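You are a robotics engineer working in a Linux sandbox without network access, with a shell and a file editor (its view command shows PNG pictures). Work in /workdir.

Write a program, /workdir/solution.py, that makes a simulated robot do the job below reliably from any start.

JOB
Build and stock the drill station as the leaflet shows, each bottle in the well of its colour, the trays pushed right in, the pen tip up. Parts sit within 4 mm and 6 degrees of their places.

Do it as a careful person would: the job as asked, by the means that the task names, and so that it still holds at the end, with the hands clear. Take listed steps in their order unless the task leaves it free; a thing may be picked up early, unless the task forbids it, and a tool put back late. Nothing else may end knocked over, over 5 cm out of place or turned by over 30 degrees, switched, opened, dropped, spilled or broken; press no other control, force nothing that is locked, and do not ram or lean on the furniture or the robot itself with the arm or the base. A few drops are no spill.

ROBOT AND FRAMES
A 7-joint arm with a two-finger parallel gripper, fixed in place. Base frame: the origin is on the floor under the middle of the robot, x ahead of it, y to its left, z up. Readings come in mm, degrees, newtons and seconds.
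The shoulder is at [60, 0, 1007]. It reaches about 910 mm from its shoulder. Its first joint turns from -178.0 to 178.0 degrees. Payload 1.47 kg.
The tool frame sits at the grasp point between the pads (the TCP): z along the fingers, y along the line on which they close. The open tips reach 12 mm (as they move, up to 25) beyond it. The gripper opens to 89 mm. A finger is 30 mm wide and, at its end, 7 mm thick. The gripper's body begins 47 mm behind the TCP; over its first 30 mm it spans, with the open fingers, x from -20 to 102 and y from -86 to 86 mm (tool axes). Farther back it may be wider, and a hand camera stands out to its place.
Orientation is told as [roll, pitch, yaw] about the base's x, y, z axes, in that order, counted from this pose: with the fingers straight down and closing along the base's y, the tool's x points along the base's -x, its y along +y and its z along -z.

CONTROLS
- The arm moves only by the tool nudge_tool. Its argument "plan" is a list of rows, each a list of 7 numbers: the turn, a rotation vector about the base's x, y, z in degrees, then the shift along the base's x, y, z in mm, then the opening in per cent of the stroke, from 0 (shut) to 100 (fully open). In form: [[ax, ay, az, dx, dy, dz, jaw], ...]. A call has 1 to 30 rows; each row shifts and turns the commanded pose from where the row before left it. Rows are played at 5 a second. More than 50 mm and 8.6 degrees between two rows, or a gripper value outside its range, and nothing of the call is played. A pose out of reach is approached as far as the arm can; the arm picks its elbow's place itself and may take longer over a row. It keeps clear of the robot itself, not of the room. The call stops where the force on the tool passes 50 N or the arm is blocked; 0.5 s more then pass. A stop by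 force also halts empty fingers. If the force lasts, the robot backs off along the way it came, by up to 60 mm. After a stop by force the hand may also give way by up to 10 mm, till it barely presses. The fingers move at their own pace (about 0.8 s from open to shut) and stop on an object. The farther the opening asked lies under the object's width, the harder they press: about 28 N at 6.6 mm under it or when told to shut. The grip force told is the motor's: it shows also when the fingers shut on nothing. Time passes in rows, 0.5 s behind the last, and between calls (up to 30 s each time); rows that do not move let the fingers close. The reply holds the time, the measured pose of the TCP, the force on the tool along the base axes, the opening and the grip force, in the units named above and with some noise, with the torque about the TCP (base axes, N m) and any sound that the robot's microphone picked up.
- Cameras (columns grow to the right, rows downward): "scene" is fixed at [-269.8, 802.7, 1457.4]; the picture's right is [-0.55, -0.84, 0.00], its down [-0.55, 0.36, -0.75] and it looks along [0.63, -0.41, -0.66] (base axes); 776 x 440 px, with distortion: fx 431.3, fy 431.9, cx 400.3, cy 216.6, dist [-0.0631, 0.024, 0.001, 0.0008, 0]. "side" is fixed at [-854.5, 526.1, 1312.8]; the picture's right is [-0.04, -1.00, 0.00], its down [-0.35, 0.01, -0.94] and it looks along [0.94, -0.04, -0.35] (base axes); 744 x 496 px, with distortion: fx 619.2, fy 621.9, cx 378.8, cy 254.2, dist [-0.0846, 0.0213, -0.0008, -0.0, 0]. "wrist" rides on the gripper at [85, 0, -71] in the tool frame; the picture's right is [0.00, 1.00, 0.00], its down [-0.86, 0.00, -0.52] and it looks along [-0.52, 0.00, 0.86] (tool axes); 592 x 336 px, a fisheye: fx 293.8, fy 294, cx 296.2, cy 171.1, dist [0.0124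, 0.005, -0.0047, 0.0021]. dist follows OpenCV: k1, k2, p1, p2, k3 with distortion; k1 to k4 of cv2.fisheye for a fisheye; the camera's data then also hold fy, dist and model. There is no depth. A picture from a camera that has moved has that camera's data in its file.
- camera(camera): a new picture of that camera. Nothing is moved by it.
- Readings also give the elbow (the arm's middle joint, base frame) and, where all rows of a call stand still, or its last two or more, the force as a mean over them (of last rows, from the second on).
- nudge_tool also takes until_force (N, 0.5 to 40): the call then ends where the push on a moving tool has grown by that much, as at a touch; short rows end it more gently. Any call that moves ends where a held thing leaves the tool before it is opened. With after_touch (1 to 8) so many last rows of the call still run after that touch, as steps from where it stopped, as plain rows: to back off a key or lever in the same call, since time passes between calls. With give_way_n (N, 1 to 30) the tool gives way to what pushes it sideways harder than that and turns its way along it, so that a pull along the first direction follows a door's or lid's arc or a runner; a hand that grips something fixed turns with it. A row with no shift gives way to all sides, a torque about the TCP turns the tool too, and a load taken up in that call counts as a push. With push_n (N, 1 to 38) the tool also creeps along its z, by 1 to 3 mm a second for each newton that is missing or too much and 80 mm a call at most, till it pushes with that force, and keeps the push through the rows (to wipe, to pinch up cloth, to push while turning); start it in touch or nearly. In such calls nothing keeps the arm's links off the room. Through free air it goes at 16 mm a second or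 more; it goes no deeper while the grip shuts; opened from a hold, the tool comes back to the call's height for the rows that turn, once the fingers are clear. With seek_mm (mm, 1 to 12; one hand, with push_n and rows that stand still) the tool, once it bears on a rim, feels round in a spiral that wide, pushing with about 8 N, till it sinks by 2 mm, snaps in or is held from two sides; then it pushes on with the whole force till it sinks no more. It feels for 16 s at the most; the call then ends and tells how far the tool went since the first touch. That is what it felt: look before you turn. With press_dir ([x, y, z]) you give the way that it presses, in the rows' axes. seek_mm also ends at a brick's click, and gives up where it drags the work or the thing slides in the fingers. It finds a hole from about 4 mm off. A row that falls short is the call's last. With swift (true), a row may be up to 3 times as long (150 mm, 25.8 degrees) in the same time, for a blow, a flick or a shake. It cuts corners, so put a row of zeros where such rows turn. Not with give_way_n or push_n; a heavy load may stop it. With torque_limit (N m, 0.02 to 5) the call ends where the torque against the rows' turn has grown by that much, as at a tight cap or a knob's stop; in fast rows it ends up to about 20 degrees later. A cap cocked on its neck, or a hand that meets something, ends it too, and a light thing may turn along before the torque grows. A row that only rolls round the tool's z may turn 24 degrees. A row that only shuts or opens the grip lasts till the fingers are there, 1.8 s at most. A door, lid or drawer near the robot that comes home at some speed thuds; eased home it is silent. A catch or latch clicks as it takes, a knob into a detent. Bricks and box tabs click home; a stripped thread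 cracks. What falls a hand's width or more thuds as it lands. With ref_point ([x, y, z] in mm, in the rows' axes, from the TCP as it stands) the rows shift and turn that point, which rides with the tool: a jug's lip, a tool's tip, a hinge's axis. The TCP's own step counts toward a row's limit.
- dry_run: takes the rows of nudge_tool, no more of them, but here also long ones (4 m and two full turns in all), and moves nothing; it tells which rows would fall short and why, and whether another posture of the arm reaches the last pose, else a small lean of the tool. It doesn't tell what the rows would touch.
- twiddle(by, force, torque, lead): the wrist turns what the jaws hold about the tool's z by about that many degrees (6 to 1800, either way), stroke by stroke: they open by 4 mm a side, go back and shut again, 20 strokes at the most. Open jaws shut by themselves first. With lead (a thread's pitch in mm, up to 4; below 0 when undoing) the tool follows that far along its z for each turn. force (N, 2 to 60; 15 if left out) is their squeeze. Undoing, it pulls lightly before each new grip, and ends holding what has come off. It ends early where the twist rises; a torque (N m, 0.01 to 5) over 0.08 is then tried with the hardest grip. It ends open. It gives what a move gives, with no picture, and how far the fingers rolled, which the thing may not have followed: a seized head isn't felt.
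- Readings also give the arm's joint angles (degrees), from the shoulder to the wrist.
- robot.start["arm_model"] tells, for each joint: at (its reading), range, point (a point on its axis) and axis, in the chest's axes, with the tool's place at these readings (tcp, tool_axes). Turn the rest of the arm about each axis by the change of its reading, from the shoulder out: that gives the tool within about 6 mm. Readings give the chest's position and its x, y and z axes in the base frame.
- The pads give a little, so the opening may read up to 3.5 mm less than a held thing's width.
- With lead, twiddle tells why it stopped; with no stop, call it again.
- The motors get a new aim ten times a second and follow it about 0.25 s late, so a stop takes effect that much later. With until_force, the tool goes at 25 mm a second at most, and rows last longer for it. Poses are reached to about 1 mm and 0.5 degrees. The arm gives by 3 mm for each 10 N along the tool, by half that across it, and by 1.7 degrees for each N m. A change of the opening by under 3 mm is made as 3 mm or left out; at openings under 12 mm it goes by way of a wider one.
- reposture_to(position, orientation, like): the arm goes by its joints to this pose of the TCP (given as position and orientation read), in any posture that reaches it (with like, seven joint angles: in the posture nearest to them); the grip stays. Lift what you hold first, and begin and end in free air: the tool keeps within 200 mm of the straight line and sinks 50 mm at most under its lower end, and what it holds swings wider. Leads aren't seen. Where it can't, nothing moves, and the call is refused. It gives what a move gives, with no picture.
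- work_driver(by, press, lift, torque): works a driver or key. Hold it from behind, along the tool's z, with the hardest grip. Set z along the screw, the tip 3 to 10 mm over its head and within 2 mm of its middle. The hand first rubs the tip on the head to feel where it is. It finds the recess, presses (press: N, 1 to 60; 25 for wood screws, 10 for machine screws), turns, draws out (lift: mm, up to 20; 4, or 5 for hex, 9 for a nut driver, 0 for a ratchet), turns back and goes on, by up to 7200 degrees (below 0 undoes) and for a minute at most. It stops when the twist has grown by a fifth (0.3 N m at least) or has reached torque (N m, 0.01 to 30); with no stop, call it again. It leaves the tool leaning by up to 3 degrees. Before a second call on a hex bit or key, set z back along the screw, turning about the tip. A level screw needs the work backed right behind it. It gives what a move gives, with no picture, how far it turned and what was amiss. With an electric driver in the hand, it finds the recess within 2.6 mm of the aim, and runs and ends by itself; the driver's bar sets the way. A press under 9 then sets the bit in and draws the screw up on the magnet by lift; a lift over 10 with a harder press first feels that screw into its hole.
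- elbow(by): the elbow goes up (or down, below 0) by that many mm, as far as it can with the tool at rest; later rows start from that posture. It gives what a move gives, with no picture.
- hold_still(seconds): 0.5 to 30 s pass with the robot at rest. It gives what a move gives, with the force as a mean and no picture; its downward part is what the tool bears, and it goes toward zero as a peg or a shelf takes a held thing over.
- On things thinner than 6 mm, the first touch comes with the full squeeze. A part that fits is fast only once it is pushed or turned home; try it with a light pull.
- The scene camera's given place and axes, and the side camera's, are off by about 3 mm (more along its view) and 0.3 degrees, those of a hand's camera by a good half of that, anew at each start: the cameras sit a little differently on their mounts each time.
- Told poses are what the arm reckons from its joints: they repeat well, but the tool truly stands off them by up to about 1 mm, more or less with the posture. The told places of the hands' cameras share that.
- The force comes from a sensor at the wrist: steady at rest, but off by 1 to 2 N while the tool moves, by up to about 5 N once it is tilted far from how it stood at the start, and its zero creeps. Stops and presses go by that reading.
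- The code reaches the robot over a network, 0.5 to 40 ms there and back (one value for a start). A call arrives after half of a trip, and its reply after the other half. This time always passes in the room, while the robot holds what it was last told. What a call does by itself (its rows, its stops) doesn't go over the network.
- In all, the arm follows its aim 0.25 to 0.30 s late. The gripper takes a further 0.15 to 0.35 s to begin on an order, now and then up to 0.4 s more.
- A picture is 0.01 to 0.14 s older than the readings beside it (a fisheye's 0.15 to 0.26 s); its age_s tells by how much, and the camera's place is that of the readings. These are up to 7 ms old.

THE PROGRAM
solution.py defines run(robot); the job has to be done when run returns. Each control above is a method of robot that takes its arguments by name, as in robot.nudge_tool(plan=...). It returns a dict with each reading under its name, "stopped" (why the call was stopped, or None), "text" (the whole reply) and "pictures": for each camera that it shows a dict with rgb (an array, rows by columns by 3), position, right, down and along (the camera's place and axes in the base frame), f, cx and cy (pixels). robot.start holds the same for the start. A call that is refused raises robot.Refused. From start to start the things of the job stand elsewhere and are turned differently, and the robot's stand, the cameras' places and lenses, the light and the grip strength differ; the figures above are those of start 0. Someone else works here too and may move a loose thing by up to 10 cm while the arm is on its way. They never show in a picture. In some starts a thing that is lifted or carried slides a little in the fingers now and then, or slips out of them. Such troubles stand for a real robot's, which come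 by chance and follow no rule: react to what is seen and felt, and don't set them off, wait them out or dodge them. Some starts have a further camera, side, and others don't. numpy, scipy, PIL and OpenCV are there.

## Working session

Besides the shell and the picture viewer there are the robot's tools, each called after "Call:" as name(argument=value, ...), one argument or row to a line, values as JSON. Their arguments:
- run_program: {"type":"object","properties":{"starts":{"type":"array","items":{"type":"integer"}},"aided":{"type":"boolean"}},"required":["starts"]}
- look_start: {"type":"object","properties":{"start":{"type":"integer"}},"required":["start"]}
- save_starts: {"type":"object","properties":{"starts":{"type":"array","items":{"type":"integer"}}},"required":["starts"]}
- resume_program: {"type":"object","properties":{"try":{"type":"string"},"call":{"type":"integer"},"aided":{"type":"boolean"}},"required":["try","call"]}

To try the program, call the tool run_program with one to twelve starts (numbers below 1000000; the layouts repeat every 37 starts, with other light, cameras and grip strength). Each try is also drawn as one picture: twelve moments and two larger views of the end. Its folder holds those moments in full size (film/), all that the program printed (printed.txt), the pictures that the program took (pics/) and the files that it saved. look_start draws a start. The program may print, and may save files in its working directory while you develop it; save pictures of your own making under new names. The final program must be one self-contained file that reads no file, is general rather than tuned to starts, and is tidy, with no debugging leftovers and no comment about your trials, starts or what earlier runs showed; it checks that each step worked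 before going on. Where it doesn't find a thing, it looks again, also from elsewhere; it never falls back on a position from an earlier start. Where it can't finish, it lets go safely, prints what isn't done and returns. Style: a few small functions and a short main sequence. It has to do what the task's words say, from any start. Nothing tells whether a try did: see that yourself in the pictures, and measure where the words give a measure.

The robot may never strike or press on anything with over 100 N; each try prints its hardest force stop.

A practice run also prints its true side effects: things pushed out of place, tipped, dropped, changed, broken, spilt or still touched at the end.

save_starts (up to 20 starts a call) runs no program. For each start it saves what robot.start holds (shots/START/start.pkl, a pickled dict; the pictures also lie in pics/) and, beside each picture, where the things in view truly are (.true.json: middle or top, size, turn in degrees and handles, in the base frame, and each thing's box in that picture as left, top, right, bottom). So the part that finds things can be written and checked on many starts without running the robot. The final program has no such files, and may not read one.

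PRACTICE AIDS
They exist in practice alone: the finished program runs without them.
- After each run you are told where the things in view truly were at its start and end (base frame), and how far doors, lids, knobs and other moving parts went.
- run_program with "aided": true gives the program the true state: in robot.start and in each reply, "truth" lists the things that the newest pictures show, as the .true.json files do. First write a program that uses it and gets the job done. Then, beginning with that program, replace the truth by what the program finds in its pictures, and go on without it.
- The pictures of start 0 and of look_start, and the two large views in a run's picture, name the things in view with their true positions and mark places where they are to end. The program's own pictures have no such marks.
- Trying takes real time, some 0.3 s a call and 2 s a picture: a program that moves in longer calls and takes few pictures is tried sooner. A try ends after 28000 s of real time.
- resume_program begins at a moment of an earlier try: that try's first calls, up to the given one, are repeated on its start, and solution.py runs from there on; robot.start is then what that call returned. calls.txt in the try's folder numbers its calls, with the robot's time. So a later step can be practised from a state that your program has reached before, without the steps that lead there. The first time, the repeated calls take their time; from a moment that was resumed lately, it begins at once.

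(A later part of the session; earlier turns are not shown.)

```bash
cd /workdir && cat src/a_geo.py src/b_parts.py
```

```text
"""Builds and stocks the drill station.

Lengths are in mm, angles in degrees, forces in newtons; a pose is a 4x4 matrix.
Every part is a handful of convex solids. The same model serves to find the part
in the pictures, to measure how it sits in the fingers and to keep the hand clear of it.
"""
from dataclasses import dataclass, field
from functools import lru_cache
from itertools import chain, islice, product
from operator import itemgetter

import cv2
import numpy as np
from numpy.linalg import inv, norm
from scipy.spatial import ConvexHull
from scipy.spatial.transform import Rotation


class Setback(Exception):
    """A step did not work out."""


class Barred(Setback):
    """The arm cannot go that way."""


class Fumbled(Setback):
    """The fingers did not get round a part."""


# ---------------------------------------------------------------- geometry

def shift(x=0.0, y=0.0, z=0.0):
    pose = np.eye(4)
    pose[:3, 3] = x, y, z
    return pose


def turn(x=0.0, y=0.0, z=0.0):
    """The pose for a rotation vector."""
    pose = np.eye(4)
    pose[:3, :3] = cv2.Rodrigues(np.radians([x, y, z], dtype=float))[0]
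    return pose


def twist(step):
    return shift(*step[:3]) @ turn(*step[3:])


def carry(pose, points):
    return points @ pose[:3, :3].T + pose[:3, 3]


def unit(vectors):
    return vectors / (norm(vectors, axis=-1, keepdims=True) + 1e-12)


def difference(start, end):
    """The shift and the rotation vector that lead from one pose to another."""
    rotation = Rotation.from_matrix(end[:3, :3] @ start[:3, :3].T)
    return end[:3, 3] - start[:3, 3], rotation.as_rotvec(degrees=True)


def angle(a, b):
    return np.degrees(np.arccos(np.clip(unit(a) @ unit(b), -1, 1)))


class Solid:
    """A convex piece of a thing, with points strung along its edges."""

    def __init__(self, corners, colour=None, plain=1.0):
        corners = np.array(corners, float)
        hull = ConvexHull(corners)
        self.colour, self.corners = colour, corners
        self.plain = plain      # how plainly its edges show; clear plastic hardly does
        self.centre = (corners.min(0) + corners.max(0)) / 2
        self.radius = norm(corners - self.centre, axis=1).max()
        self.planes = np.unique(hull.equations.round(5), axis=0)
        rows = []
        for face, corner in np.ndindex(hull.neighbors.shape):
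            other = hull.neighbors[face, corner]
            planes = hull.equations[[face, other]]
            a, b = corners[np.delete(hull.simplices[face], corner)]
            if other > face and planes[0, :3] @ planes[1, :3] < 0.9999 and norm(b - a) > 0.5:
                count = 1 if norm(b - a) < 5.9 else min(int(3 + norm(b - a) / 4), 40)
                for share in (np.arange(count) + 0.5) / count:
                    rows.append(np.r_[a + share * (b - a), unit(b - a), planes.ravel()])
        self.points, self.tangents, *self.faces = np.split(np.array(rows), [3, 6, 10], axis=1)
        self.probes = np.vstack([self.points, corners, corners.mean(0)])

    def showing(self, eye, up):
        """Which edge points the eye sees plainly: the rim of the lit top, and the outline."""
        facing = np.array([face @ np.r_[eye, 1] > 0 for face in self.faces])
        rising = np.array([face[:, :3] @ up for face in self.faces])
        rim = (facing & (rising > 0.8) & (rising[::-1] < 0.6)).any(0)
        rays = self.points - eye
        wall = np.ptp(self.corners @ up) * abs(unit(np.cross(rays, self.tangents)) @ up) / norm(rays, axis=1)
        return rim | (facing[0] != facing[1]) & ((rising.min(0) > -0.8) | (wall > 0.02))

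    def gap(self, points):
        """How near the nearest of the points comes; below zero inside."""
        return (points @ self.planes[:, :3].T + self.planes[:, 3]).max(1).min()

    def crossing(self, eye, points):
        """Where the rays enter the solid (1 is at the point); inf where they miss."""
        rate = (points - eye) @ self.planes[:, :3].T + 1e-9
        at = -(self.planes @ np.r_[eye, 1] + 0.3) / rate
        enter = np.where(rate < 0, at, 0).max(1)
        return np.where(enter < np.where(rate > 0, at, np.inf).min(1), enter, np.inf)


def prism(outline, zs, colour=None):
    return Solid([(x, y, z) for x, y in outline for z in zs], colour)


def box(xs, ys, zs, colour=None):
    return prism(product(xs, ys), zs, colour)


def circle(radius, x=0.0, y=0.0, count=None):
    count = count or (24 if radius > 8 else 12)
    turns = np.arange(count) * 2 * np.pi / count
    return np.c_[x + radius * np.cos(turns), y + radius * np.sin(turns)]


def turned(profile, colour=None, plain=1.0):
    """A round solid from pairs of radius and height."""
    return Solid([(x, y, z) for radius, z in profile for x, y in circle(radius)], colour, plain)


def span(width, middle=0.0):
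    return middle - width / 2, middle + width / 2


def film(z):
    """The heights of a marking that lies on a face at z."""
    return z - 0.01, z


def clearance(these, those):
    """The least gap between two lists of (solid, pose): 30 at the most, and only roughly under -3."""
    if not these or not those:
        return 30.0
    centres = [np.array([carry(pose, solid.centre) for solid, pose in group]) for group in (these, those)]
    radii = [np.array([solid.radius for solid, _ in group]) for group in (these, those)]
    apart = norm(centres[0][:, None] - centres[1], axis=2) - radii[0][:, None] - radii[1]
    least = 30.0
    for i, j in zip(*np.unravel_index(np.argsort(apart, axis=None), apart.shape)):
        if apart[i, j] >= least or least < -3:
            break
        (a, pose_a), (b, pose_b) = these[i], those[j]
        a_in_b = inv(pose_b) @ pose_a
        if b.gap(carry(a_in_b, a.centre)[None]) - a.radius < least:
            least = min(least, b.gap(carry(a_in_b, a.probes)), a.gap(carry(inv(a_in_b), b.probes)))
    return least


# ---------------------------------------------------------------- the kit
# The station's frame lies in the middle of the base's top face: x runs along
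# the base, y from the open front of the tower to its back.

BASE_HEIGHT, MAT, WELL_DEPTH, TAB = 22.0, 6.0, 16.0, 13.0
WELLS = {"red": (-121, 2), "orange": (-76, 2), "yellow": (76, 2), "green": (121, 2),
         "teal": (-121, -43), "blue": (-76, -43), "purple": (76, -43), "pink": (121, -43)}
TOWER_Y, SIDE_X, BACK_Y, TOWER_HEIGHT = -8.0, 33.0, 45.0, 93.5
RAIL_TOPS = {"blue": 10.0, "pink": 31.0, "yellow": 52.0, "teal": 73.0}
PEN_HOLE = (98, 44)
DOWN = np.diag([-1.0, 1.0, -1.0, 1.0])      # the tool's pose at zero orientation


@dataclass(eq=False)
class Grip:
    tool: np.ndarray    # the tool's pose in the part's frame
    width: float
    cost: float = 0.0


@dataclass(eq=False)
class Part:
    name: str
    solids: list                                # its main body comes first
    rests: list                                 # the ways it can stand or lie, the right way up first
    marks: list = field(default_factory=list)   # holes and rims: seen, but no obstacle
    period: int = 360                           # it looks the same after this turn about its z; 0 if round
    grips: list = field(default_factory=list)
    slots: tuple = ()                           # where along the rack it may stand
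    pose: np.ndarray = None                     # None while it is not known
    last_seen: np.ndarray = None                # the point near which it was lost
    berth: np.ndarray = None                    # its pose in the rack

    def lose(self, near=None):
        self.pose, self.last_seen = None, carry(self.pose, self.middle) if near is None else near
        return self

    @property
    def corners(self):
        return np.vstack([piece.corners for piece in self.solids + self.marks])

    @property
    def middle(self):
        return (self.corners.min(0) + self.corners.max(0)) / 2

    def end_for_end(self, pose):
        centre = carry(pose, self.solids[0].centre if self.period else self.middle)
        return shift(*centre) @ turn(z=180) @ shift(*-centre) @ pose

    def resting(self, pose, height=0.0):
        """The part turned as in this pose, its middle over the origin and its lowest point at the height."""
        return shift(*-carry(pose, self.middle)[:2], height - carry(pose, self.corners)[:, 2].min()) @ pose

    def tumbles(self):
        """The ways it can lie after a fall: on other things, or leaning on them."""
        return ([self.resting(rest, height) for rest in self.rests for height in (12, 24, 40, 56)]
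                + [self.resting(turn(y=tilt) @ turn(z=spin), height) for tilt in range(22, 170, 22) for height in (3, 22)
                   for spin in np.arange(0, self.period or 1, 28 / sine(tilt))])

    def placed(self, pose=None):
        return [(solid, self.pose if pose is None else pose) for solid in self.solids]


def tip_reach(opening):
    """How far the finger tips stand beyond the TCP."""
    return np.sqrt(55 ** 2 - (opening / 2 - 9.035) ** 2) - 30.04


def pinches(frame, width, tilt, depth=0.0, aside=0.0, cost=0.0):
    """Grips that close along the frame's y, tilted about it, with the camera on either side.

    The tips reach depth beyond the frame's origin and stand aside along their own edge.
    """
    fingers = frame @ turn(y=tilt) @ shift(aside, 0, tip_reach(width) - depth)
    return [Grip(fingers @ turn(z=spin) @ DOWN, width, cost) for spin in (0, 180)]


def all_round(z, width, tilt, **how):
    return [grip for spin in range(0, 360 if tilt else 180, 15)
            for grip in pinches(shift(z=z) @ turn(z=spin), width, tilt, **how)]


def sine(degrees):
    return abs(np.sin(np.radians(degrees)))


def base_part():
    marks = [prism(circle(19.1, *at), film(0), colour) for colour, at in WELLS.items()]
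    marks += [prism(circle(14.3, *at), film(0)) for at in WELLS.values()]
    marks += [box(span(8.3, x), span(70.5, TOWER_Y), film(0)) for x in (-SIDE_X, SIDE_X)]
    marks += [box(span(40.5), span(6.35, BACK_Y), film(0)), prism(circle(4.6, *PEN_HOLE), film(0))]
    return Part("base", [box(span(286), span(130), (-BASE_HEIGHT, 0))], [shift(z=BASE_HEIGHT)], marks)


def rack_part():
    return Part("rack", [box(span(230), span(90), (MAT - BASE_HEIGHT, 0), "wood")], [shift(z=BASE_HEIGHT)], period=180)


def leaflet_part():
    sheet = Solid(carry(turn(x=-29), box(span(420), (0, 2), (0, 297)).corners), "white")
    stand = Solid(np.vstack([sheet.corners, sheet.corners * (1, 1, 0)]) + (0, 1, 0), plain=0)
    return Part("leaflet", [sheet, stand], [shift(z=8)])


def bottle_part(colour):
    solids = [turned([(11.8, 1), (11.8, 35.5)], colour, plain=0.25), turned([(14.3, 39.3), (14.3, 50.4)], colour)]
    glass = turned([(13.3, 0), (13.3, 39.3)], plain=0.15)
    grips = [grip for tilt, z, depth in ((0, 36, 0), (15, 36, 0), (30, 36, 0), (45, 36, 0), (55, 37, 3), (70, 38, 6),
                                         (90, 40, 6), (110, 46, 5), (130, 50, 1))
             for grip in all_round(z, 28.6, tilt, depth=depth)]
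    grips += [grip for spin in range(0, 360, 15) for aside in (-6, 0, 6)
              for grip in pinches(shift(z=25.4) @ turn(z=spin) @ turn(x=90), 50.7, 0, 2, aside, cost=3)]
    rests = [shift(z=MAT - 1), shift(z=14) @ turn(y=90), shift(z=53) @ turn(y=180)]
    return Part(colour + " bottle", solids, rests, [glass], 0, grips)


def side_part(name):
    solids = [box(span(8), span(96), (0, TOWER_HEIGHT), "wood"),
              box(span(8), span(49.6), (TOWER_HEIGHT, TOWER_HEIGHT + 8), "wood"),
              box(span(8), span(70), (-TAB, 0), "wood")]
    solids += [box((4, 10), span(96), (top - 2.5, top), "dark") for top in RAIL_TOPS.values()]
    grips = [grip for tilt in range(-40, 41, 10) for grip in pinches(shift(z=78 + 15 * sine(tilt)) @ turn(z=90), 8, tilt)]
    grips += [grip for end, z, tilt in product((-1, 1), (20, 41, 62), range(40, 141, 25))
              for grip in pinches(shift(3, 36 * end, z) @ turn(z=90), 14, end * tilt, cost=12)]
    grips += [grip for end, (tilt, z) in product((-1, 1), ((15, 96.5), (35, 99.3), (45, 101.2), (55, 104)))
              for grip in pinches(shift(-2.5 * end, 0, z), 49.6, end * tilt, aside=15 * end, cost=12)]
    grips += [grip for end in (-1, 1) for grip in pinches(shift(0, 0, -16.5), 70, 90 * end, 2.5, cost=14)]
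    rests = [shift(z=BASE_HEIGHT), shift(z=6) @ turn(y=-90), shift(z=12) @ turn(y=90)]
    return Part(name, solids, rests, grips=grips, slots=(30, 90))


def back_part():
    solids = [box(span(56), span(6), (0, 92), "wood"), box(span(40), span(6), (-TAB, 0), "wood")]
    grips = [grip for tilt in range(-40, 41, 10) for grip in pinches(shift(z=77 + 10 * sine(tilt)), 6, tilt)]
    grips += [grip for end, z, tilt in product((-1, 1), (20, 60), range(60, 151, 30))
              for grip in pinches(shift(16 * end, 0, z), 6, end * tilt, cost=12)]
    grips += [grip for end, z, (tilt, aside) in product((-1, 1), (45, 75), ((35, 15), (45, 15), (55, 15), (90, 0)))
              for grip in pinches(shift(0, -1.7 * end, z) @ turn(z=90), 56, end * tilt, aside=aside * end, cost=12)]
    return Part("back", solids, [shift(z=BASE_HEIGHT), shift(z=5) @ turn(x=90)], period=180, grips=grips, slots=(40,))


def roof_part():
    solids = [box(span(94), span(100), (0, 8), "wood"), turned([(22, 8), (22, 20)])]
    marks = [box(span(9.4, x), span(51.6), film(8)) for x in (-SIDE_X, SIDE_X)] + [prism(circle(17.4), film(20))]
    grips = all_round(10.5, 44, 0) + all_round(13, 44, 20, aside=-7, cost=1)
    return Part("roof", solids, [shift(z=MAT)], marks, 180, grips)


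def tray_part(colour):
    """Its frame lies under the middle of its far end."""
    outer, inner = ([(side * x, y) for x, y in half for side in (-1, 1)] for half in (
        [(28, -96), (28, -4.7), (23.3, 0)], [(25, -93), (25, -6), (22, -3)]))
    solids = [prism(outer, (0, 11.7), colour), box(span(13.8), (-120, -96), (0, 11), colour)]
    grips = [grip for tilt, y in ((0, -128), (15, -127), (15, -130), (25, -121), (32, -118), (40, -117))
             for grip in pinches(shift(0, y, 1.5) @ turn(z=-90), 13.8, tilt, aside=-15)]
    grips += [grip for tilt in (-15, -30) for grip in pinches(shift(0, -99, 1.5) @ turn(z=-90), 13.8, tilt, aside=15)]
    grips += [grip for tilt in (-25, 0, 25) for grip in pinches(shift(0, -52, 7) @ turn(z=90), 56, tilt, aside=-tilt / 4, cost=1)]
    return Part(colour + " tray", solids, [shift(z=MAT - 1)], [prism(inner, film(11.7))], grips=grips)


def pen_part():
    solids = [turned([(5.1, 37), (6.6, 40.3), (6.6, 66.5), (5.1, 73)], "dark"), turned([(4.6, -10.5), (4.6, 37)], "orange"),
              turned([(5.1, 73), (1.4, 90.5)], "orange"), turned([(0.9, 90.5), (0.9, 98)])]
    grips = [grip for tilt in (0, 15, 30, 45) for grip in all_round(46, 13.4, tilt)]
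    grips += [grip for tilt, aside in ((35, 9.5), (45, 8.6), (55, 7.2))
              for grip in all_round(48, 13.4, tilt, aside=aside, cost=4)]
    grips += [grip for z, width in ((5, 9.2), (22, 9.2), (53, 13.4)) for grip in all_round(z, width, 90, depth=3.5, cost=4)]
    return Part("pen", solids, [shift(z=BASE_HEIGHT), shift(z=8) @ turn(y=90)], period=0, grips=grips, slots=(100,))


def pot_part():
    grips = all_round(15, 32.4, 0) + all_round(17, 32.4, 20, aside=-8, cost=1)
    grips += [grip for tilt in (0, 20, 45, 90, 135) for grip in all_round(12, 32.4, tilt, cost=1)]
    return Part("wax pot", [turned([(16.2, 0), (16.2, 23.7)])], [shift(z=MAT - 1), shift(z=19) @ turn(y=90)],
                [prism(circle(11.9), film(23.7), "wax")], 0, grips)
```

```bash
cd /workdir && cat src/c_see.py src/d_arm.py
```

```text
# ---------------------------------------------------------------- seeing

# hue, how far it may stray, least and most saturation
COLOURS = {"red": (0, 9, 0.4, 1), "orange": (23, 7, 0.5, 1), "yellow": (52, 14, 0.42, 1), "green": (128, 20, 0.2, 1),
           "teal": (177, 18, 0.15, 1), "blue": (227, 18, 0.22, 1), "purple": (280, 20, 0.2, 1),
           "pink": (339, 20, 0.17, 0.56), "wood": (36, 12, 0.2, 1), "wax": (6, 11, 0.3, 1)}


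class View:
    """One picture with its camera."""

    def __init__(self, picture, hand=()):
        self.lens, self.hand = picture, list(hand)
        self.rgb = cv2.GaussianBlur(picture["rgb"].astype(np.float32), (0, 0), 0.7)
        self.tones = 150 * np.log(self.rgb + 50)     # edges in the shade count as much as those in the light
        self.told = shift(*picture["position"])
        self.told[:3, :3] = np.transpose([picture[axis] for axis in ("right", "down", "along")])
        self.correct(np.eye(4), np.ones(3))

    def correct(self, mount, balance):
        """Takes in how the camera truly sits on its mount, and its colour cast."""
        self.pose, self.balance, self.likeness = self.told @ mount, balance, {}

    def project(self, points, pose=None):
        x, y, z = np.moveaxis(carry(inv(self.pose if pose is None else pose), points), -1, 0)
        k, radius = self.lens["dist"], np.hypot(x, y) + 1e-9
        if self.lens["model"] == "fisheye":
            off = np.arctan2(radius, z)
            scale = off * np.polyval([*k[::-1], 1], off ** 2) / radius
        else:
            z = np.maximum(z, radius / 2)
            scale = np.polyval([k[4], k[1], k[0], 1], (radius / z) ** 2) / z
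        return np.stack([self.lens["f"] * x * scale + self.lens["cx"],
                         self.lens["fy"] * y * scale + self.lens["cy"]], -1)

    def contains(self, pixels):
        margin = np.minimum(pixels, np.array(self.rgb.shape[1::-1]) - 1 - pixels)
        return (margin.min(-1) > 3) & (margin.sum(-1) > 30)

    def colour(self, name):
        """How well each pixel has the colour, from 0 to 1."""
        if name not in self.likeness:
            hue, saturation, value = cv2.split(cv2.cvtColor(self.rgb * np.float32(self.balance), cv2.COLOR_RGB2HSV))
            if name == "dark":
                match = np.clip((95 - value) / 30, 0, 1)
            elif name == "white":
                match = np.clip((value - 110) / 40, 0, 1) * np.clip((0.25 - saturation) / 0.1, 0, 1)
            else:
                middle, stray, least, most = COLOURS[name]
                stray = stray * np.clip(60 / (value + 1), 1, 2.5)       # hues are unsure in the shade
                match = (np.clip(2.5 - 2 * abs((hue - middle + 180) % 360 - 180) / stray, 0, 1)
                         * np.clip(np.minimum(saturation - least, most - saturation) / 0.1 + 0.5, 0, 1))
            self.likeness[name] = match
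        return self.likeness[name]


def sample(image, pixels):
    pixels = np.float32(pixels)
    return cv2.remap(image, pixels[..., 0], pixels[..., 1], cv2.INTER_LINEAR, borderMode=cv2.BORDER_REPLICATE)


def hidden(eye, points, solids):
    """Which points have one of the (solid, pose) between them and the eye."""
    rays, found = unit(points - eye), np.zeros(len(points), bool)
    for solid, pose in solids:
        near = norm(np.cross(rays, carry(pose, solid.centre) - eye), axis=1) < solid.radius
        if near.any():
            into = inv(pose)
            found[near] |= solid.crossing(carry(into, eye), carry(into, points[near])) < 1
    return found


def outline(part, pose, eye):
    """Points on the outlines that the part shows to the eye: place, tangent and which piece."""
    eye, pieces = carry(inv(pose), eye), part.solids + part.marks
    rows = []
    for index, piece in enumerate(pieces):
        chosen = piece.showing(eye, pose[2, :3]) & (piece.plain > 0)
        points, tangents = piece.points[chosen], piece.tangents[chosen]
        shown = np.ones(len(points), bool)
        for solid in part.solids:
            merges = solid is not piece and solid.colour and (solid.colour, solid.plain) == (piece.colour, piece.plain)
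            shown &= solid.crossing(eye, points) >= (np.inf if merges else 1)
        rows.append(np.c_[points, tangents, np.full(len(points), index)][shown])
    rows = np.vstack(rows)
    return rows[:, :3], rows[:, 3:6], rows[:, 6].astype(int)


class Trace:
    """A part's outline in one view, matched to the edges found within reach (pixels) of it."""

    def __init__(self, view, part, pose, scene, reach):
        eye, self.view, self.pieces = view.pose[:3, 3], view, part.solids + part.marks
        points, tangents, index = outline(part, pose, eye)
        pixels = view.project(carry(pose, points))
        keep = view.contains(pixels)
        keep[keep] = ~hidden(eye, carry(pose, points[keep]), view.hand + scene)
        self.points, self.index, self.pixels = points[keep], index[keep], pixels[keep]
        along = unit(view.project(carry(pose, self.points + 0.1 * tangents[keep])) - self.pixels)
        centres = view.project(carry(pose, np.array([piece.centre for piece in self.pieces])))
        across = along[:, ::-1] * [-1, 1]
        self.outward = across * np.sign(((self.pixels - centres[self.index]) * across).sum(1, keepdims=True))
        self.grain = np.maximum(0.6 * view.lens["f"] / norm(carry(pose, self.points) - eye, axis=1), 1)
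        self.plain = np.array([piece.plain for piece in self.pieces])[self.index]
        self.offset, self.strength = self.search(along, reach) if keep.any() else (np.zeros(0),) * 2
        self.weight = self.strength * self.plain

    def search(self, along, reach):
        steps = np.arange(-reach - 1, reach + 1.1, 0.5)
        outward, along = (way[:, None] * self.grain[:, None, None] for way in (self.outward, along))
        line = self.pixels[:, None] + steps[:, None] * outward
        left, right = (sample(self.view.tones, line + side * along) for side in (-0.7, 0.7))
        across = norm((left + right)[:, 2:] - (left + right)[:, :-2], axis=2) / 2
        askew = norm(left - right, axis=2)[:, 1:-1] / 1.4
        before, middle, after = across[:, :-2], across[:, 1:-1], across[:, 2:]
        peak = (middle >= before) & (middle > after) & (middle > 3) & (askew[:, 1:-1] < 0.6 * middle)
        merit = peak * np.sqrt(middle) * np.exp(-0.5 * (steps[2:-2] / reach) ** 2)
        best = np.arange(len(merit)), merit.argmax(1)
        bend = np.minimum(before[best] - 2 * middle[best] + after[best], -1e-6)
        fine = np.clip((before[best] - after[best]) / bend / 4, -0.25, 0.25)
        return steps[2:-2][best[1]] + fine, peak[best] * np.minimum(middle[best] / 10, 1)

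    def errors(self, pose, camera=None):
        moved = self.view.project(carry(pose, self.points), camera) - self.pixels
        return (moved * self.outward).sum(1) / self.grain - self.offset

    def support(self):
        """For each point, from 0 to 1: an edge lies right there, with the right colour inside."""
        support = np.sqrt(self.strength) * np.clip(2 - abs(self.offset) / 0.7, 0, 1)
        inside = (self.pixels - 1.8 * self.grain[:, None] * self.outward)[None]
        for index in set(self.index):
            if self.pieces[index].colour:
                match = sample(self.view.colour(self.pieces[index].colour), inside)[0]
                support = np.where(self.index == index, support * (0.2 + 0.8 * match), support)
        return support


first_of, score_of = itemgetter(0), itemgetter(1)


def robust_step(errors, weight, values, spread, scale):
    """One robust least-squares step on values that are expected within spread of zero."""
    now = errors(values)
    slopes = np.transpose([(errors(values + 0.01 * step) - now) / 0.01 for step in np.eye(len(values))])
    prior, change = (2 / np.array(spread)) ** 2, np.zeros(len(values))
    for _ in range(6):
        trust = weight / (1 + ((now + slopes @ change) / scale) ** 2)
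        change = -np.linalg.solve(slopes.T @ (trust[:, None] * slopes) + np.diag(prior),
                                  slopes.T @ (trust * now) + prior * values)
    return values + change


def fit(part, guess, views, scene, spread, pivot=None, reaches=(5, 3, 2, 1.5)):
    """Draws the part's outline onto the pictures' edges; returns the pose and how well it agrees.

    spread tells how far it may shift along and turn about the pivot's axes.
    """
    pivot = shift(*carry(guess, part.middle)) if pivot is None else pivot
    relative, values = inv(pivot) @ guess, np.zeros(6)

    def errors(step):
        pose = pivot @ twist(step) @ relative
        return np.concatenate([trace.errors(pose) for trace in traces])

    for reach in reaches:
        traces = [Trace(view, part, pivot @ twist(values) @ relative, scene, reach) for view in views]
        weight = np.concatenate([trace.weight for trace in traces])
        values = robust_step(errors, weight, values, spread, reach / 4)
    pose = pivot @ twist(values) @ relative
    return pose, agreement(part, pose, views, scene)


def best_fit(part, guesses, views, scene, spread, enough):
    """The best fit from several guesses, which are tried till one agrees well enough."""
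    best = None, -1.0
    for guess in guesses:
        best = max(best, fit(part, guess, views, scene, spread), key=score_of)
        if best[1] > enough:
            break
    return best


def around(pose, radius):
    return [pose] + [pose @ shift(x, y) for x, y in circle(radius, count=6)]


def settle(part, guess, views, scene, spread, margin, reaches=(5, 3, 2, 1.5)):
    """Fits a part at rest: level, unless it agrees better by a margin when it is let lie askew."""
    level = fit(part, guess, views, scene, (*spread, 0.01, 0.01, 15), reaches=reaches)
    askew = fit(part, level[0], views, scene, (10, 10, 10, 15, 15, 15), reaches=reaches)
    return askew if askew[1] > level[1] + margin and 3 < angle(askew[0][2, :3], level[0][2, :3]) < 25 else level


def agreement(part, pose, views, scene):
    traces = [Trace(view, part, pose, scene, 1.5) for view in views]
    return sum(trace.support() @ trace.plain for trace in traces) / max(sum(trace.plain.sum() for trace in traces), 20)


def evidence(views, points, colours):
    """Edge directions (as doubled angles) and colours that the views show on a level grid."""
    edges, seen = np.zeros(points.shape[:2], np.complex64), np.zeros(points.shape[:2], np.float32)
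    tints = {colour: np.zeros_like(seen) for colour in colours}
    for view in views:
        pixels, eye = view.project(points), view.pose[:3, 3]
        coarse = points[::4, ::4]
        covered = hidden(eye, coarse.reshape(-1, 3), view.hand).reshape(coarse.shape[:2])
        covered = cv2.resize(np.float32(covered), seen.shape[::-1]) > 0
        weight = np.float32((view.contains(pixels) & ~covered) * unit(eye - points)[..., 2].clip(0) ** 2)
        image = cv2.GaussianBlur(sample(view.rgb, pixels), (0, 0), 0.6)
        slope = (cv2.Sobel(image, -1, 1, 0) + 1j * cv2.Sobel(image, -1, 0, 1)) / 8
        edges += weight * (slope ** 2).sum(2) / ((abs(slope) ** 2).sum(2) + 60)
        for colour in colours:
            tints[colour] += weight * sample(view.colour(colour), pixels)
        seen += weight
    return edges / (seen + 0.3), {colour: tint / (seen + 0.3) for colour, tint in tints.items()}


def candidates(part, rest, views, area, size, cell):
    """Poses of a resting part within a level area (its frame and half sizes), the likeliest first."""
    pieces, rest = part.solids + part.marks, shift(*-carry(rest, part.middle)[:2]) @ rest
    points, tangents, index = outline(part, rest, np.array([0, 0, 1e5]))
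    every = slice(None, None, 1 + len(points) // 120)
    points, tangents, index = carry(rest, points[every]), tangents[every] @ rest[:3, :3].T, index[every]
    places, normals = points[:, :2] @ [1, 1j], tangents[:, :2] @ [1j, -1]
    inward = carry(rest, np.array([pieces[i].centre for i in index]))[:, :2] @ [1, 1j] - places
    normals = -normals * np.sign((normals * inward.conj()).real)
    rim = int(abs(places).max() / cell) + 4
    xs, ys = (cell * np.arange(-int(half / cell) - rim, int(half / cell) + rim + 1) for half in size)
    levels = points[:, 2].max() - 4 * cell * np.round((points[:, 2].max() - points[:, 2]) / (4 * cell))
    colours = {piece.colour for piece in pieces} - {None, "wood", "dark"}
    maps = {z: evidence(views, carry(area, np.dstack(np.broadcast_arrays(xs, ys[:, None], z))), colours)
            for z in set(levels)}

    def window(image, at):
        column, row = rim + round(at.real / cell), rim + round(at.imag / cell)
        return image[row:row + len(ys) - 2 * rim, column:column + len(xs) - 2 * rim]

    period = part.period if abs(rest[2, 2]) > 0.99 else 360
    best = heading = np.zeros((len(ys) - 2 * rim, len(xs) - 2 * rim), np.float32)
    for yaw in np.arange(0, max(period, 1), np.degrees(1.6 / rim)):
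        spin, score = np.exp(1j * np.radians(yaw)), np.zeros_like(best)
        for at, normal, z, i in zip(places * spin, normals * spin, levels, index):
            edges, tints = maps[z]
            score += (window(edges, at) * np.complex64(normal.conj() ** 2)).real
            if pieces[i].colour in tints:
                tint = tints[pieces[i].colour]
                score += window(tint, at - 1.5 * cell * normal) - 0.7 * window(tint, at + 2.5 * cell * normal)
        heading, best = np.where(score > best, yaw, heading), np.maximum(score, best)
    rows, columns = np.nonzero((best == cv2.dilate(best, np.ones((5, 5)))) & (best > 0))
    order = np.argsort(-best[rows, columns])[:40]
    return [area @ shift(xs[rim + c], ys[rim + r]) @ turn(z=heading[r, c]) @ rest
            for r, c in zip(rows[order], columns[order])]


def calibrate(base, views):
    """Measures the base's pose, and the hand camera's seat on its mount, from several views of the base."""
    start, values, traces = base.pose, np.zeros(12), []
    for view in views:
        pose, _ = best_fit(base, around(start, 6) + around(start, 12)[1:], [view], [], (20, 20, 10, 1, 1, 3), 0.85)
        traces.append(Trace(view, base, pose, [], 1.5))

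    def errors(step):
        pose, mount = start @ twist(step[:6]), twist(step[6:])
        return np.concatenate([trace.errors(pose, trace.view.told @ mount) for trace in traces])

    weight = np.concatenate([trace.weight for trace in traces])
    for scale in (8, 4, 2):
        values = robust_step(errors, weight, values, [30, 30, 30, 0.01, 0.01, 30] + [3] * 3 + [0.17] * 3, scale)
    return start @ twist(values[:6]), twist(values[6:])


def colour_cast(base, views):
    """The gains that turn the base's plain middle grey."""
    spots = carry(base.pose, np.c_[circle(18, 0, TOWER_Y), np.zeros(24)])
    grey = np.mean([sample(view.rgb, view.project(spots)[None])[0] for view in views], (0, 1))
    return grey.mean() / grey


# ---------------------------------------------------------------- the arm

STROKE = 89.0
CAMERA = np.array([85.0, 0.0, -71.0])
GAZE = unit(np.array([-0.4, 0.0, 0.92]))    # the middle of what the fingers leave free of the picture
LINK = box(span(96), span(96), span(96))
MARGINS = (9, 9, 9, 2, 9, 9, 9)             # how far each joint is to keep from the ends of its range


@lru_cache(maxsize=None)
def hand_solids(opening):
    """The fingers (six solids), the gripper's body, the camera and the wrist in the tool frame."""
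    pad, tip = opening / 2, tip_reach(opening)
    profiles = [[(0, 0), (7, 0), (7, -10), (0, -10)], [(0, -10), (7, -10), (13, -16), (13, -36), (0, -36)],
                [(0, -36), (14, -36), (48, -62), (48, -76), (0, -76)]]
    fingers = [Solid([(x, side * (pad + y), tip + z) for y, z in profile for x in span(30)])
               for profile in profiles for side in (-1, 1)]
    body = Solid([(x * half, y, z) for half, z in ((25, -44), (40, -100), (43, -250))
                  for x, y in product((-1, 1), span(100))])
    camera = Solid(carry(shift(96, 0, -82) @ turn(y=-31), box(span(44), span(46), span(44)).corners))
    return fingers + [body, box((-60, -30), span(40), (-125, -73)), box((24, 90), span(36), (-105, -60)), camera]


def hand_at(tool, opening):
    return [(solid, tool) for solid in hand_solids(round(min(max(opening, 0), STROKE)))]


class Arm:
    """The robot's controls, its last readings and its kinematics."""

    def __init__(self, robot):
        model, chest = robot.start["arm_model"], np.array(robot.start["chest position"])
        self.robot, self.jaw = robot, STROKE
        self.zero, self.limits = np.array(model["at"]), np.array(model["range"])
        self.pivots, self.axes = np.array(model["point"]) + chest, unit(np.array(model["axis"]))
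        self.end = shift(*(model["tcp"] + chest))
        self.end[:3, :3] = Rotation.from_matrix(np.transpose(model["tool_axes"])).as_matrix()
        self.shoulder = self.pivots[1]
        self.note(robot.start)

    def note(self, reply, aim=None):
        """Takes in a reply; aim is the pose that the call was to end at."""
        self.tool = shift(*reply["position"])
        self.tool[:3, :3] = Rotation.from_euler("xyz", reply["orientation"], degrees=True).as_matrix() @ DOWN[:3, :3]
        self.joints, self.opening = np.array(reply["joint angles"]), reply["gripper_width"]
        stopped = reply.get("stopped")
        arrived = aim is not None and not stopped and norm(aim[:3, 3] - self.tool[:3, 3]) < 8
        self.aim = aim if arrived else self.tool
        return stopped

    def forward(self, joints):
        """The tool's pose, and a point on each joint's axis and its direction."""
        moved, pivots, axes = np.eye(4), [], []
        for pivot, axis, degrees in zip(self.pivots, self.axes, joints - self.zero):
            pivots.append(carry(moved, pivot))
            axes.append(moved[:3, :3] @ axis)
            link = turn(*axis * degrees)
            link[:3, 3] = pivot - link[:3, :3] @ pivot
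            moved = moved @ link
        return moved @ self.end, np.array(pivots), np.array(axes)

    def bearing(self, point):
        return np.degrees(np.arctan2(*(point - self.shoulder)[1::-1]))

    def roll(self, tool):
        """About where the last joint stands at this pose when the elbow is up."""
        upright = turn(z=-self.bearing(tool[:3, 3])) @ tool
        return -np.degrees(np.arctan2(upright[1, 0] + upright[0, 1], upright[0, 0] - upright[1, 1]))

    def postures(self, tool):
        """First guesses for solve: the elbow up with the wrist straight, or flipped over either way."""
        roll = self.roll(tool)
        wrists = [(0, 55, roll)] + [(flip, -30, (roll - flip + 180) % 360 - 180) for flip in (140, -140)]
        wrists += [(0, 55, -np.sign(roll) * 170)] * bool(abs(roll) > 160)
        return [np.array([self.bearing(tool[:3, 3]), 15, 0, 110, *wrist]) for wrist in wrists]

    def within_reach(self, tool):
        return norm(carry(tool, np.array([0, 0, -247])) - self.shoulder) < 715

    def follow(self, tools, joints):
        """The postures in which the arm passes through these poses, or None."""
        track = [joints]
        for tool in tools:
            track.append(self.solve(tool, track[-1]))
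            if track[-1] is None:
                return None
        return track[1:]

    def solve(self, tool, joints):
        """Joint angles for a pose near the given ones, well within the arm's ranges and reach, or None."""
        low, high = self.limits.T
        for count in range(40):
            now, pivots, axes = self.forward(joints)
            offset, rotation = difference(now, tool)
            error = np.r_[offset / 300, np.radians(rotation)]
            slopes = np.vstack([np.cross(axes, now[:3, 3] - pivots).T / 300, axes.T])
            relief = np.radians(np.clip(joints, low + 32, high - 32) - joints) * (count < 25)
            step = relief + slopes.T @ np.linalg.solve(slopes @ slopes.T + 1e-4 * np.eye(6), error - slopes @ relief)
            if abs(error).max() < 1e-3 and abs(step).max() < 0.01:
                if abs(joints[0] - self.bearing(pivots[5])) > 90:       # the same posture with the shoulder turned round
                    joints = np.r_[joints[0] % 360 - 180, -joints[1], joints[2] % 360 - 180, joints[3:]]
                easy = norm(pivots[5] - self.shoulder) < 640 and pivots[3, 2] > self.shoulder[2]
                return joints if easy and (np.minimum(joints - low, high - joints) > MARGINS).all() else None
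            joints = joints + np.degrees(step) * min(1, 0.4 / abs(step).max())
        return None

    def strain(self, joints):
        """A cost that grows as the arm nears the ends of its ranges and of its reach, or stretches its wrist."""
        slack = np.minimum(joints - self.limits[:, 0], self.limits[:, 1] - joints)
        reach = norm(self.forward(joints)[1][5] - self.shoulder)
        shortfalls = np.r_[45 - slack, reach - 590, 18 - abs(joints[5])]
        return shortfalls.clip(0).sum() / 10 + abs(joints[4]) / 100

    def links(self, joints):
        pivots = self.forward(joints)[1]
        return [(LINK, shift(*(pivots[5] + share * (pivots[3] - pivots[5])))) for share in (0, 0.3)]

    def swing(self, joints, tool=None, halvings=4):
        """Goes by the joints to a posture. A step that the robot refuses is made in halves, a short one straight."""
        tool = self.forward(joints)[0] if tool is None else tool
        orientation = Rotation.from_matrix((tool @ DOWN)[:3, :3]).as_euler("xyz", degrees=True)
        try:
            return self.note(self.robot.reposture_to(position=tool[:3, 3].tolist(), orientation=orientation.tolist(),
                                                     like=joints.tolist()), tool)
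        except self.robot.Refused:
            if abs(joints - self.joints).max() < 12:
                return self.glide(tool)
            if not halvings:
                raise Barred("the robot finds no way to a posture") from None
            return self.swing((self.joints + joints) / 2, None, halvings - 1) or self.swing(joints, tool, halvings - 1)

    def nudge(self, count, aim, offset=(0, 0, 0), rotation=(0, 0, 0), **options):
        row = [*np.divide(rotation, count).tolist(), *np.divide(offset, count).tolist(), 100 * self.jaw / STROKE]
        return self.note(self.robot.nudge_tool(plan=[row] * count, **options), aim)

    def glide(self, tool, stride=25.0, **options):
        """Goes straight to a pose, stride mm a row; tells why it stopped short, if it did."""
        offset, rotation = difference(self.aim, tool)
        count = min(int(max(norm(offset) / stride, norm(rotation) / 6)) + 1, 30)
        return self.nudge(count, tool, offset, rotation, **options)

    def advance(self, offset, stride=25.0, **options):
        return self.glide(shift(*offset) @ self.aim, stride, **options)

    def rest(self):
        """Waits till the arm stands still."""
        for _ in range(6):
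            before = self.tool
            self.nudge(1, self.aim)
            if norm(self.tool[:3, 3] - before[:3, 3]) < 0.5:
                return

    def align(self, tool):
        """Goes to a pose and works off what the joints fall short of it."""
        self.glide(tool)
        if norm(self.tool[:3, 3] - tool[:3, 3]) > 1.5:
            self.rest()
        for _ in range(3):
            offset, rotation = difference(self.tool, self.aim)
            if norm(offset) > 0.6:
                self.nudge(1, self.aim, 0.7 * offset, 0.5 * rotation)

    def grip(self, opening):
        self.jaw = min(opening, STROKE)
        self.nudge(1, self.aim)
```

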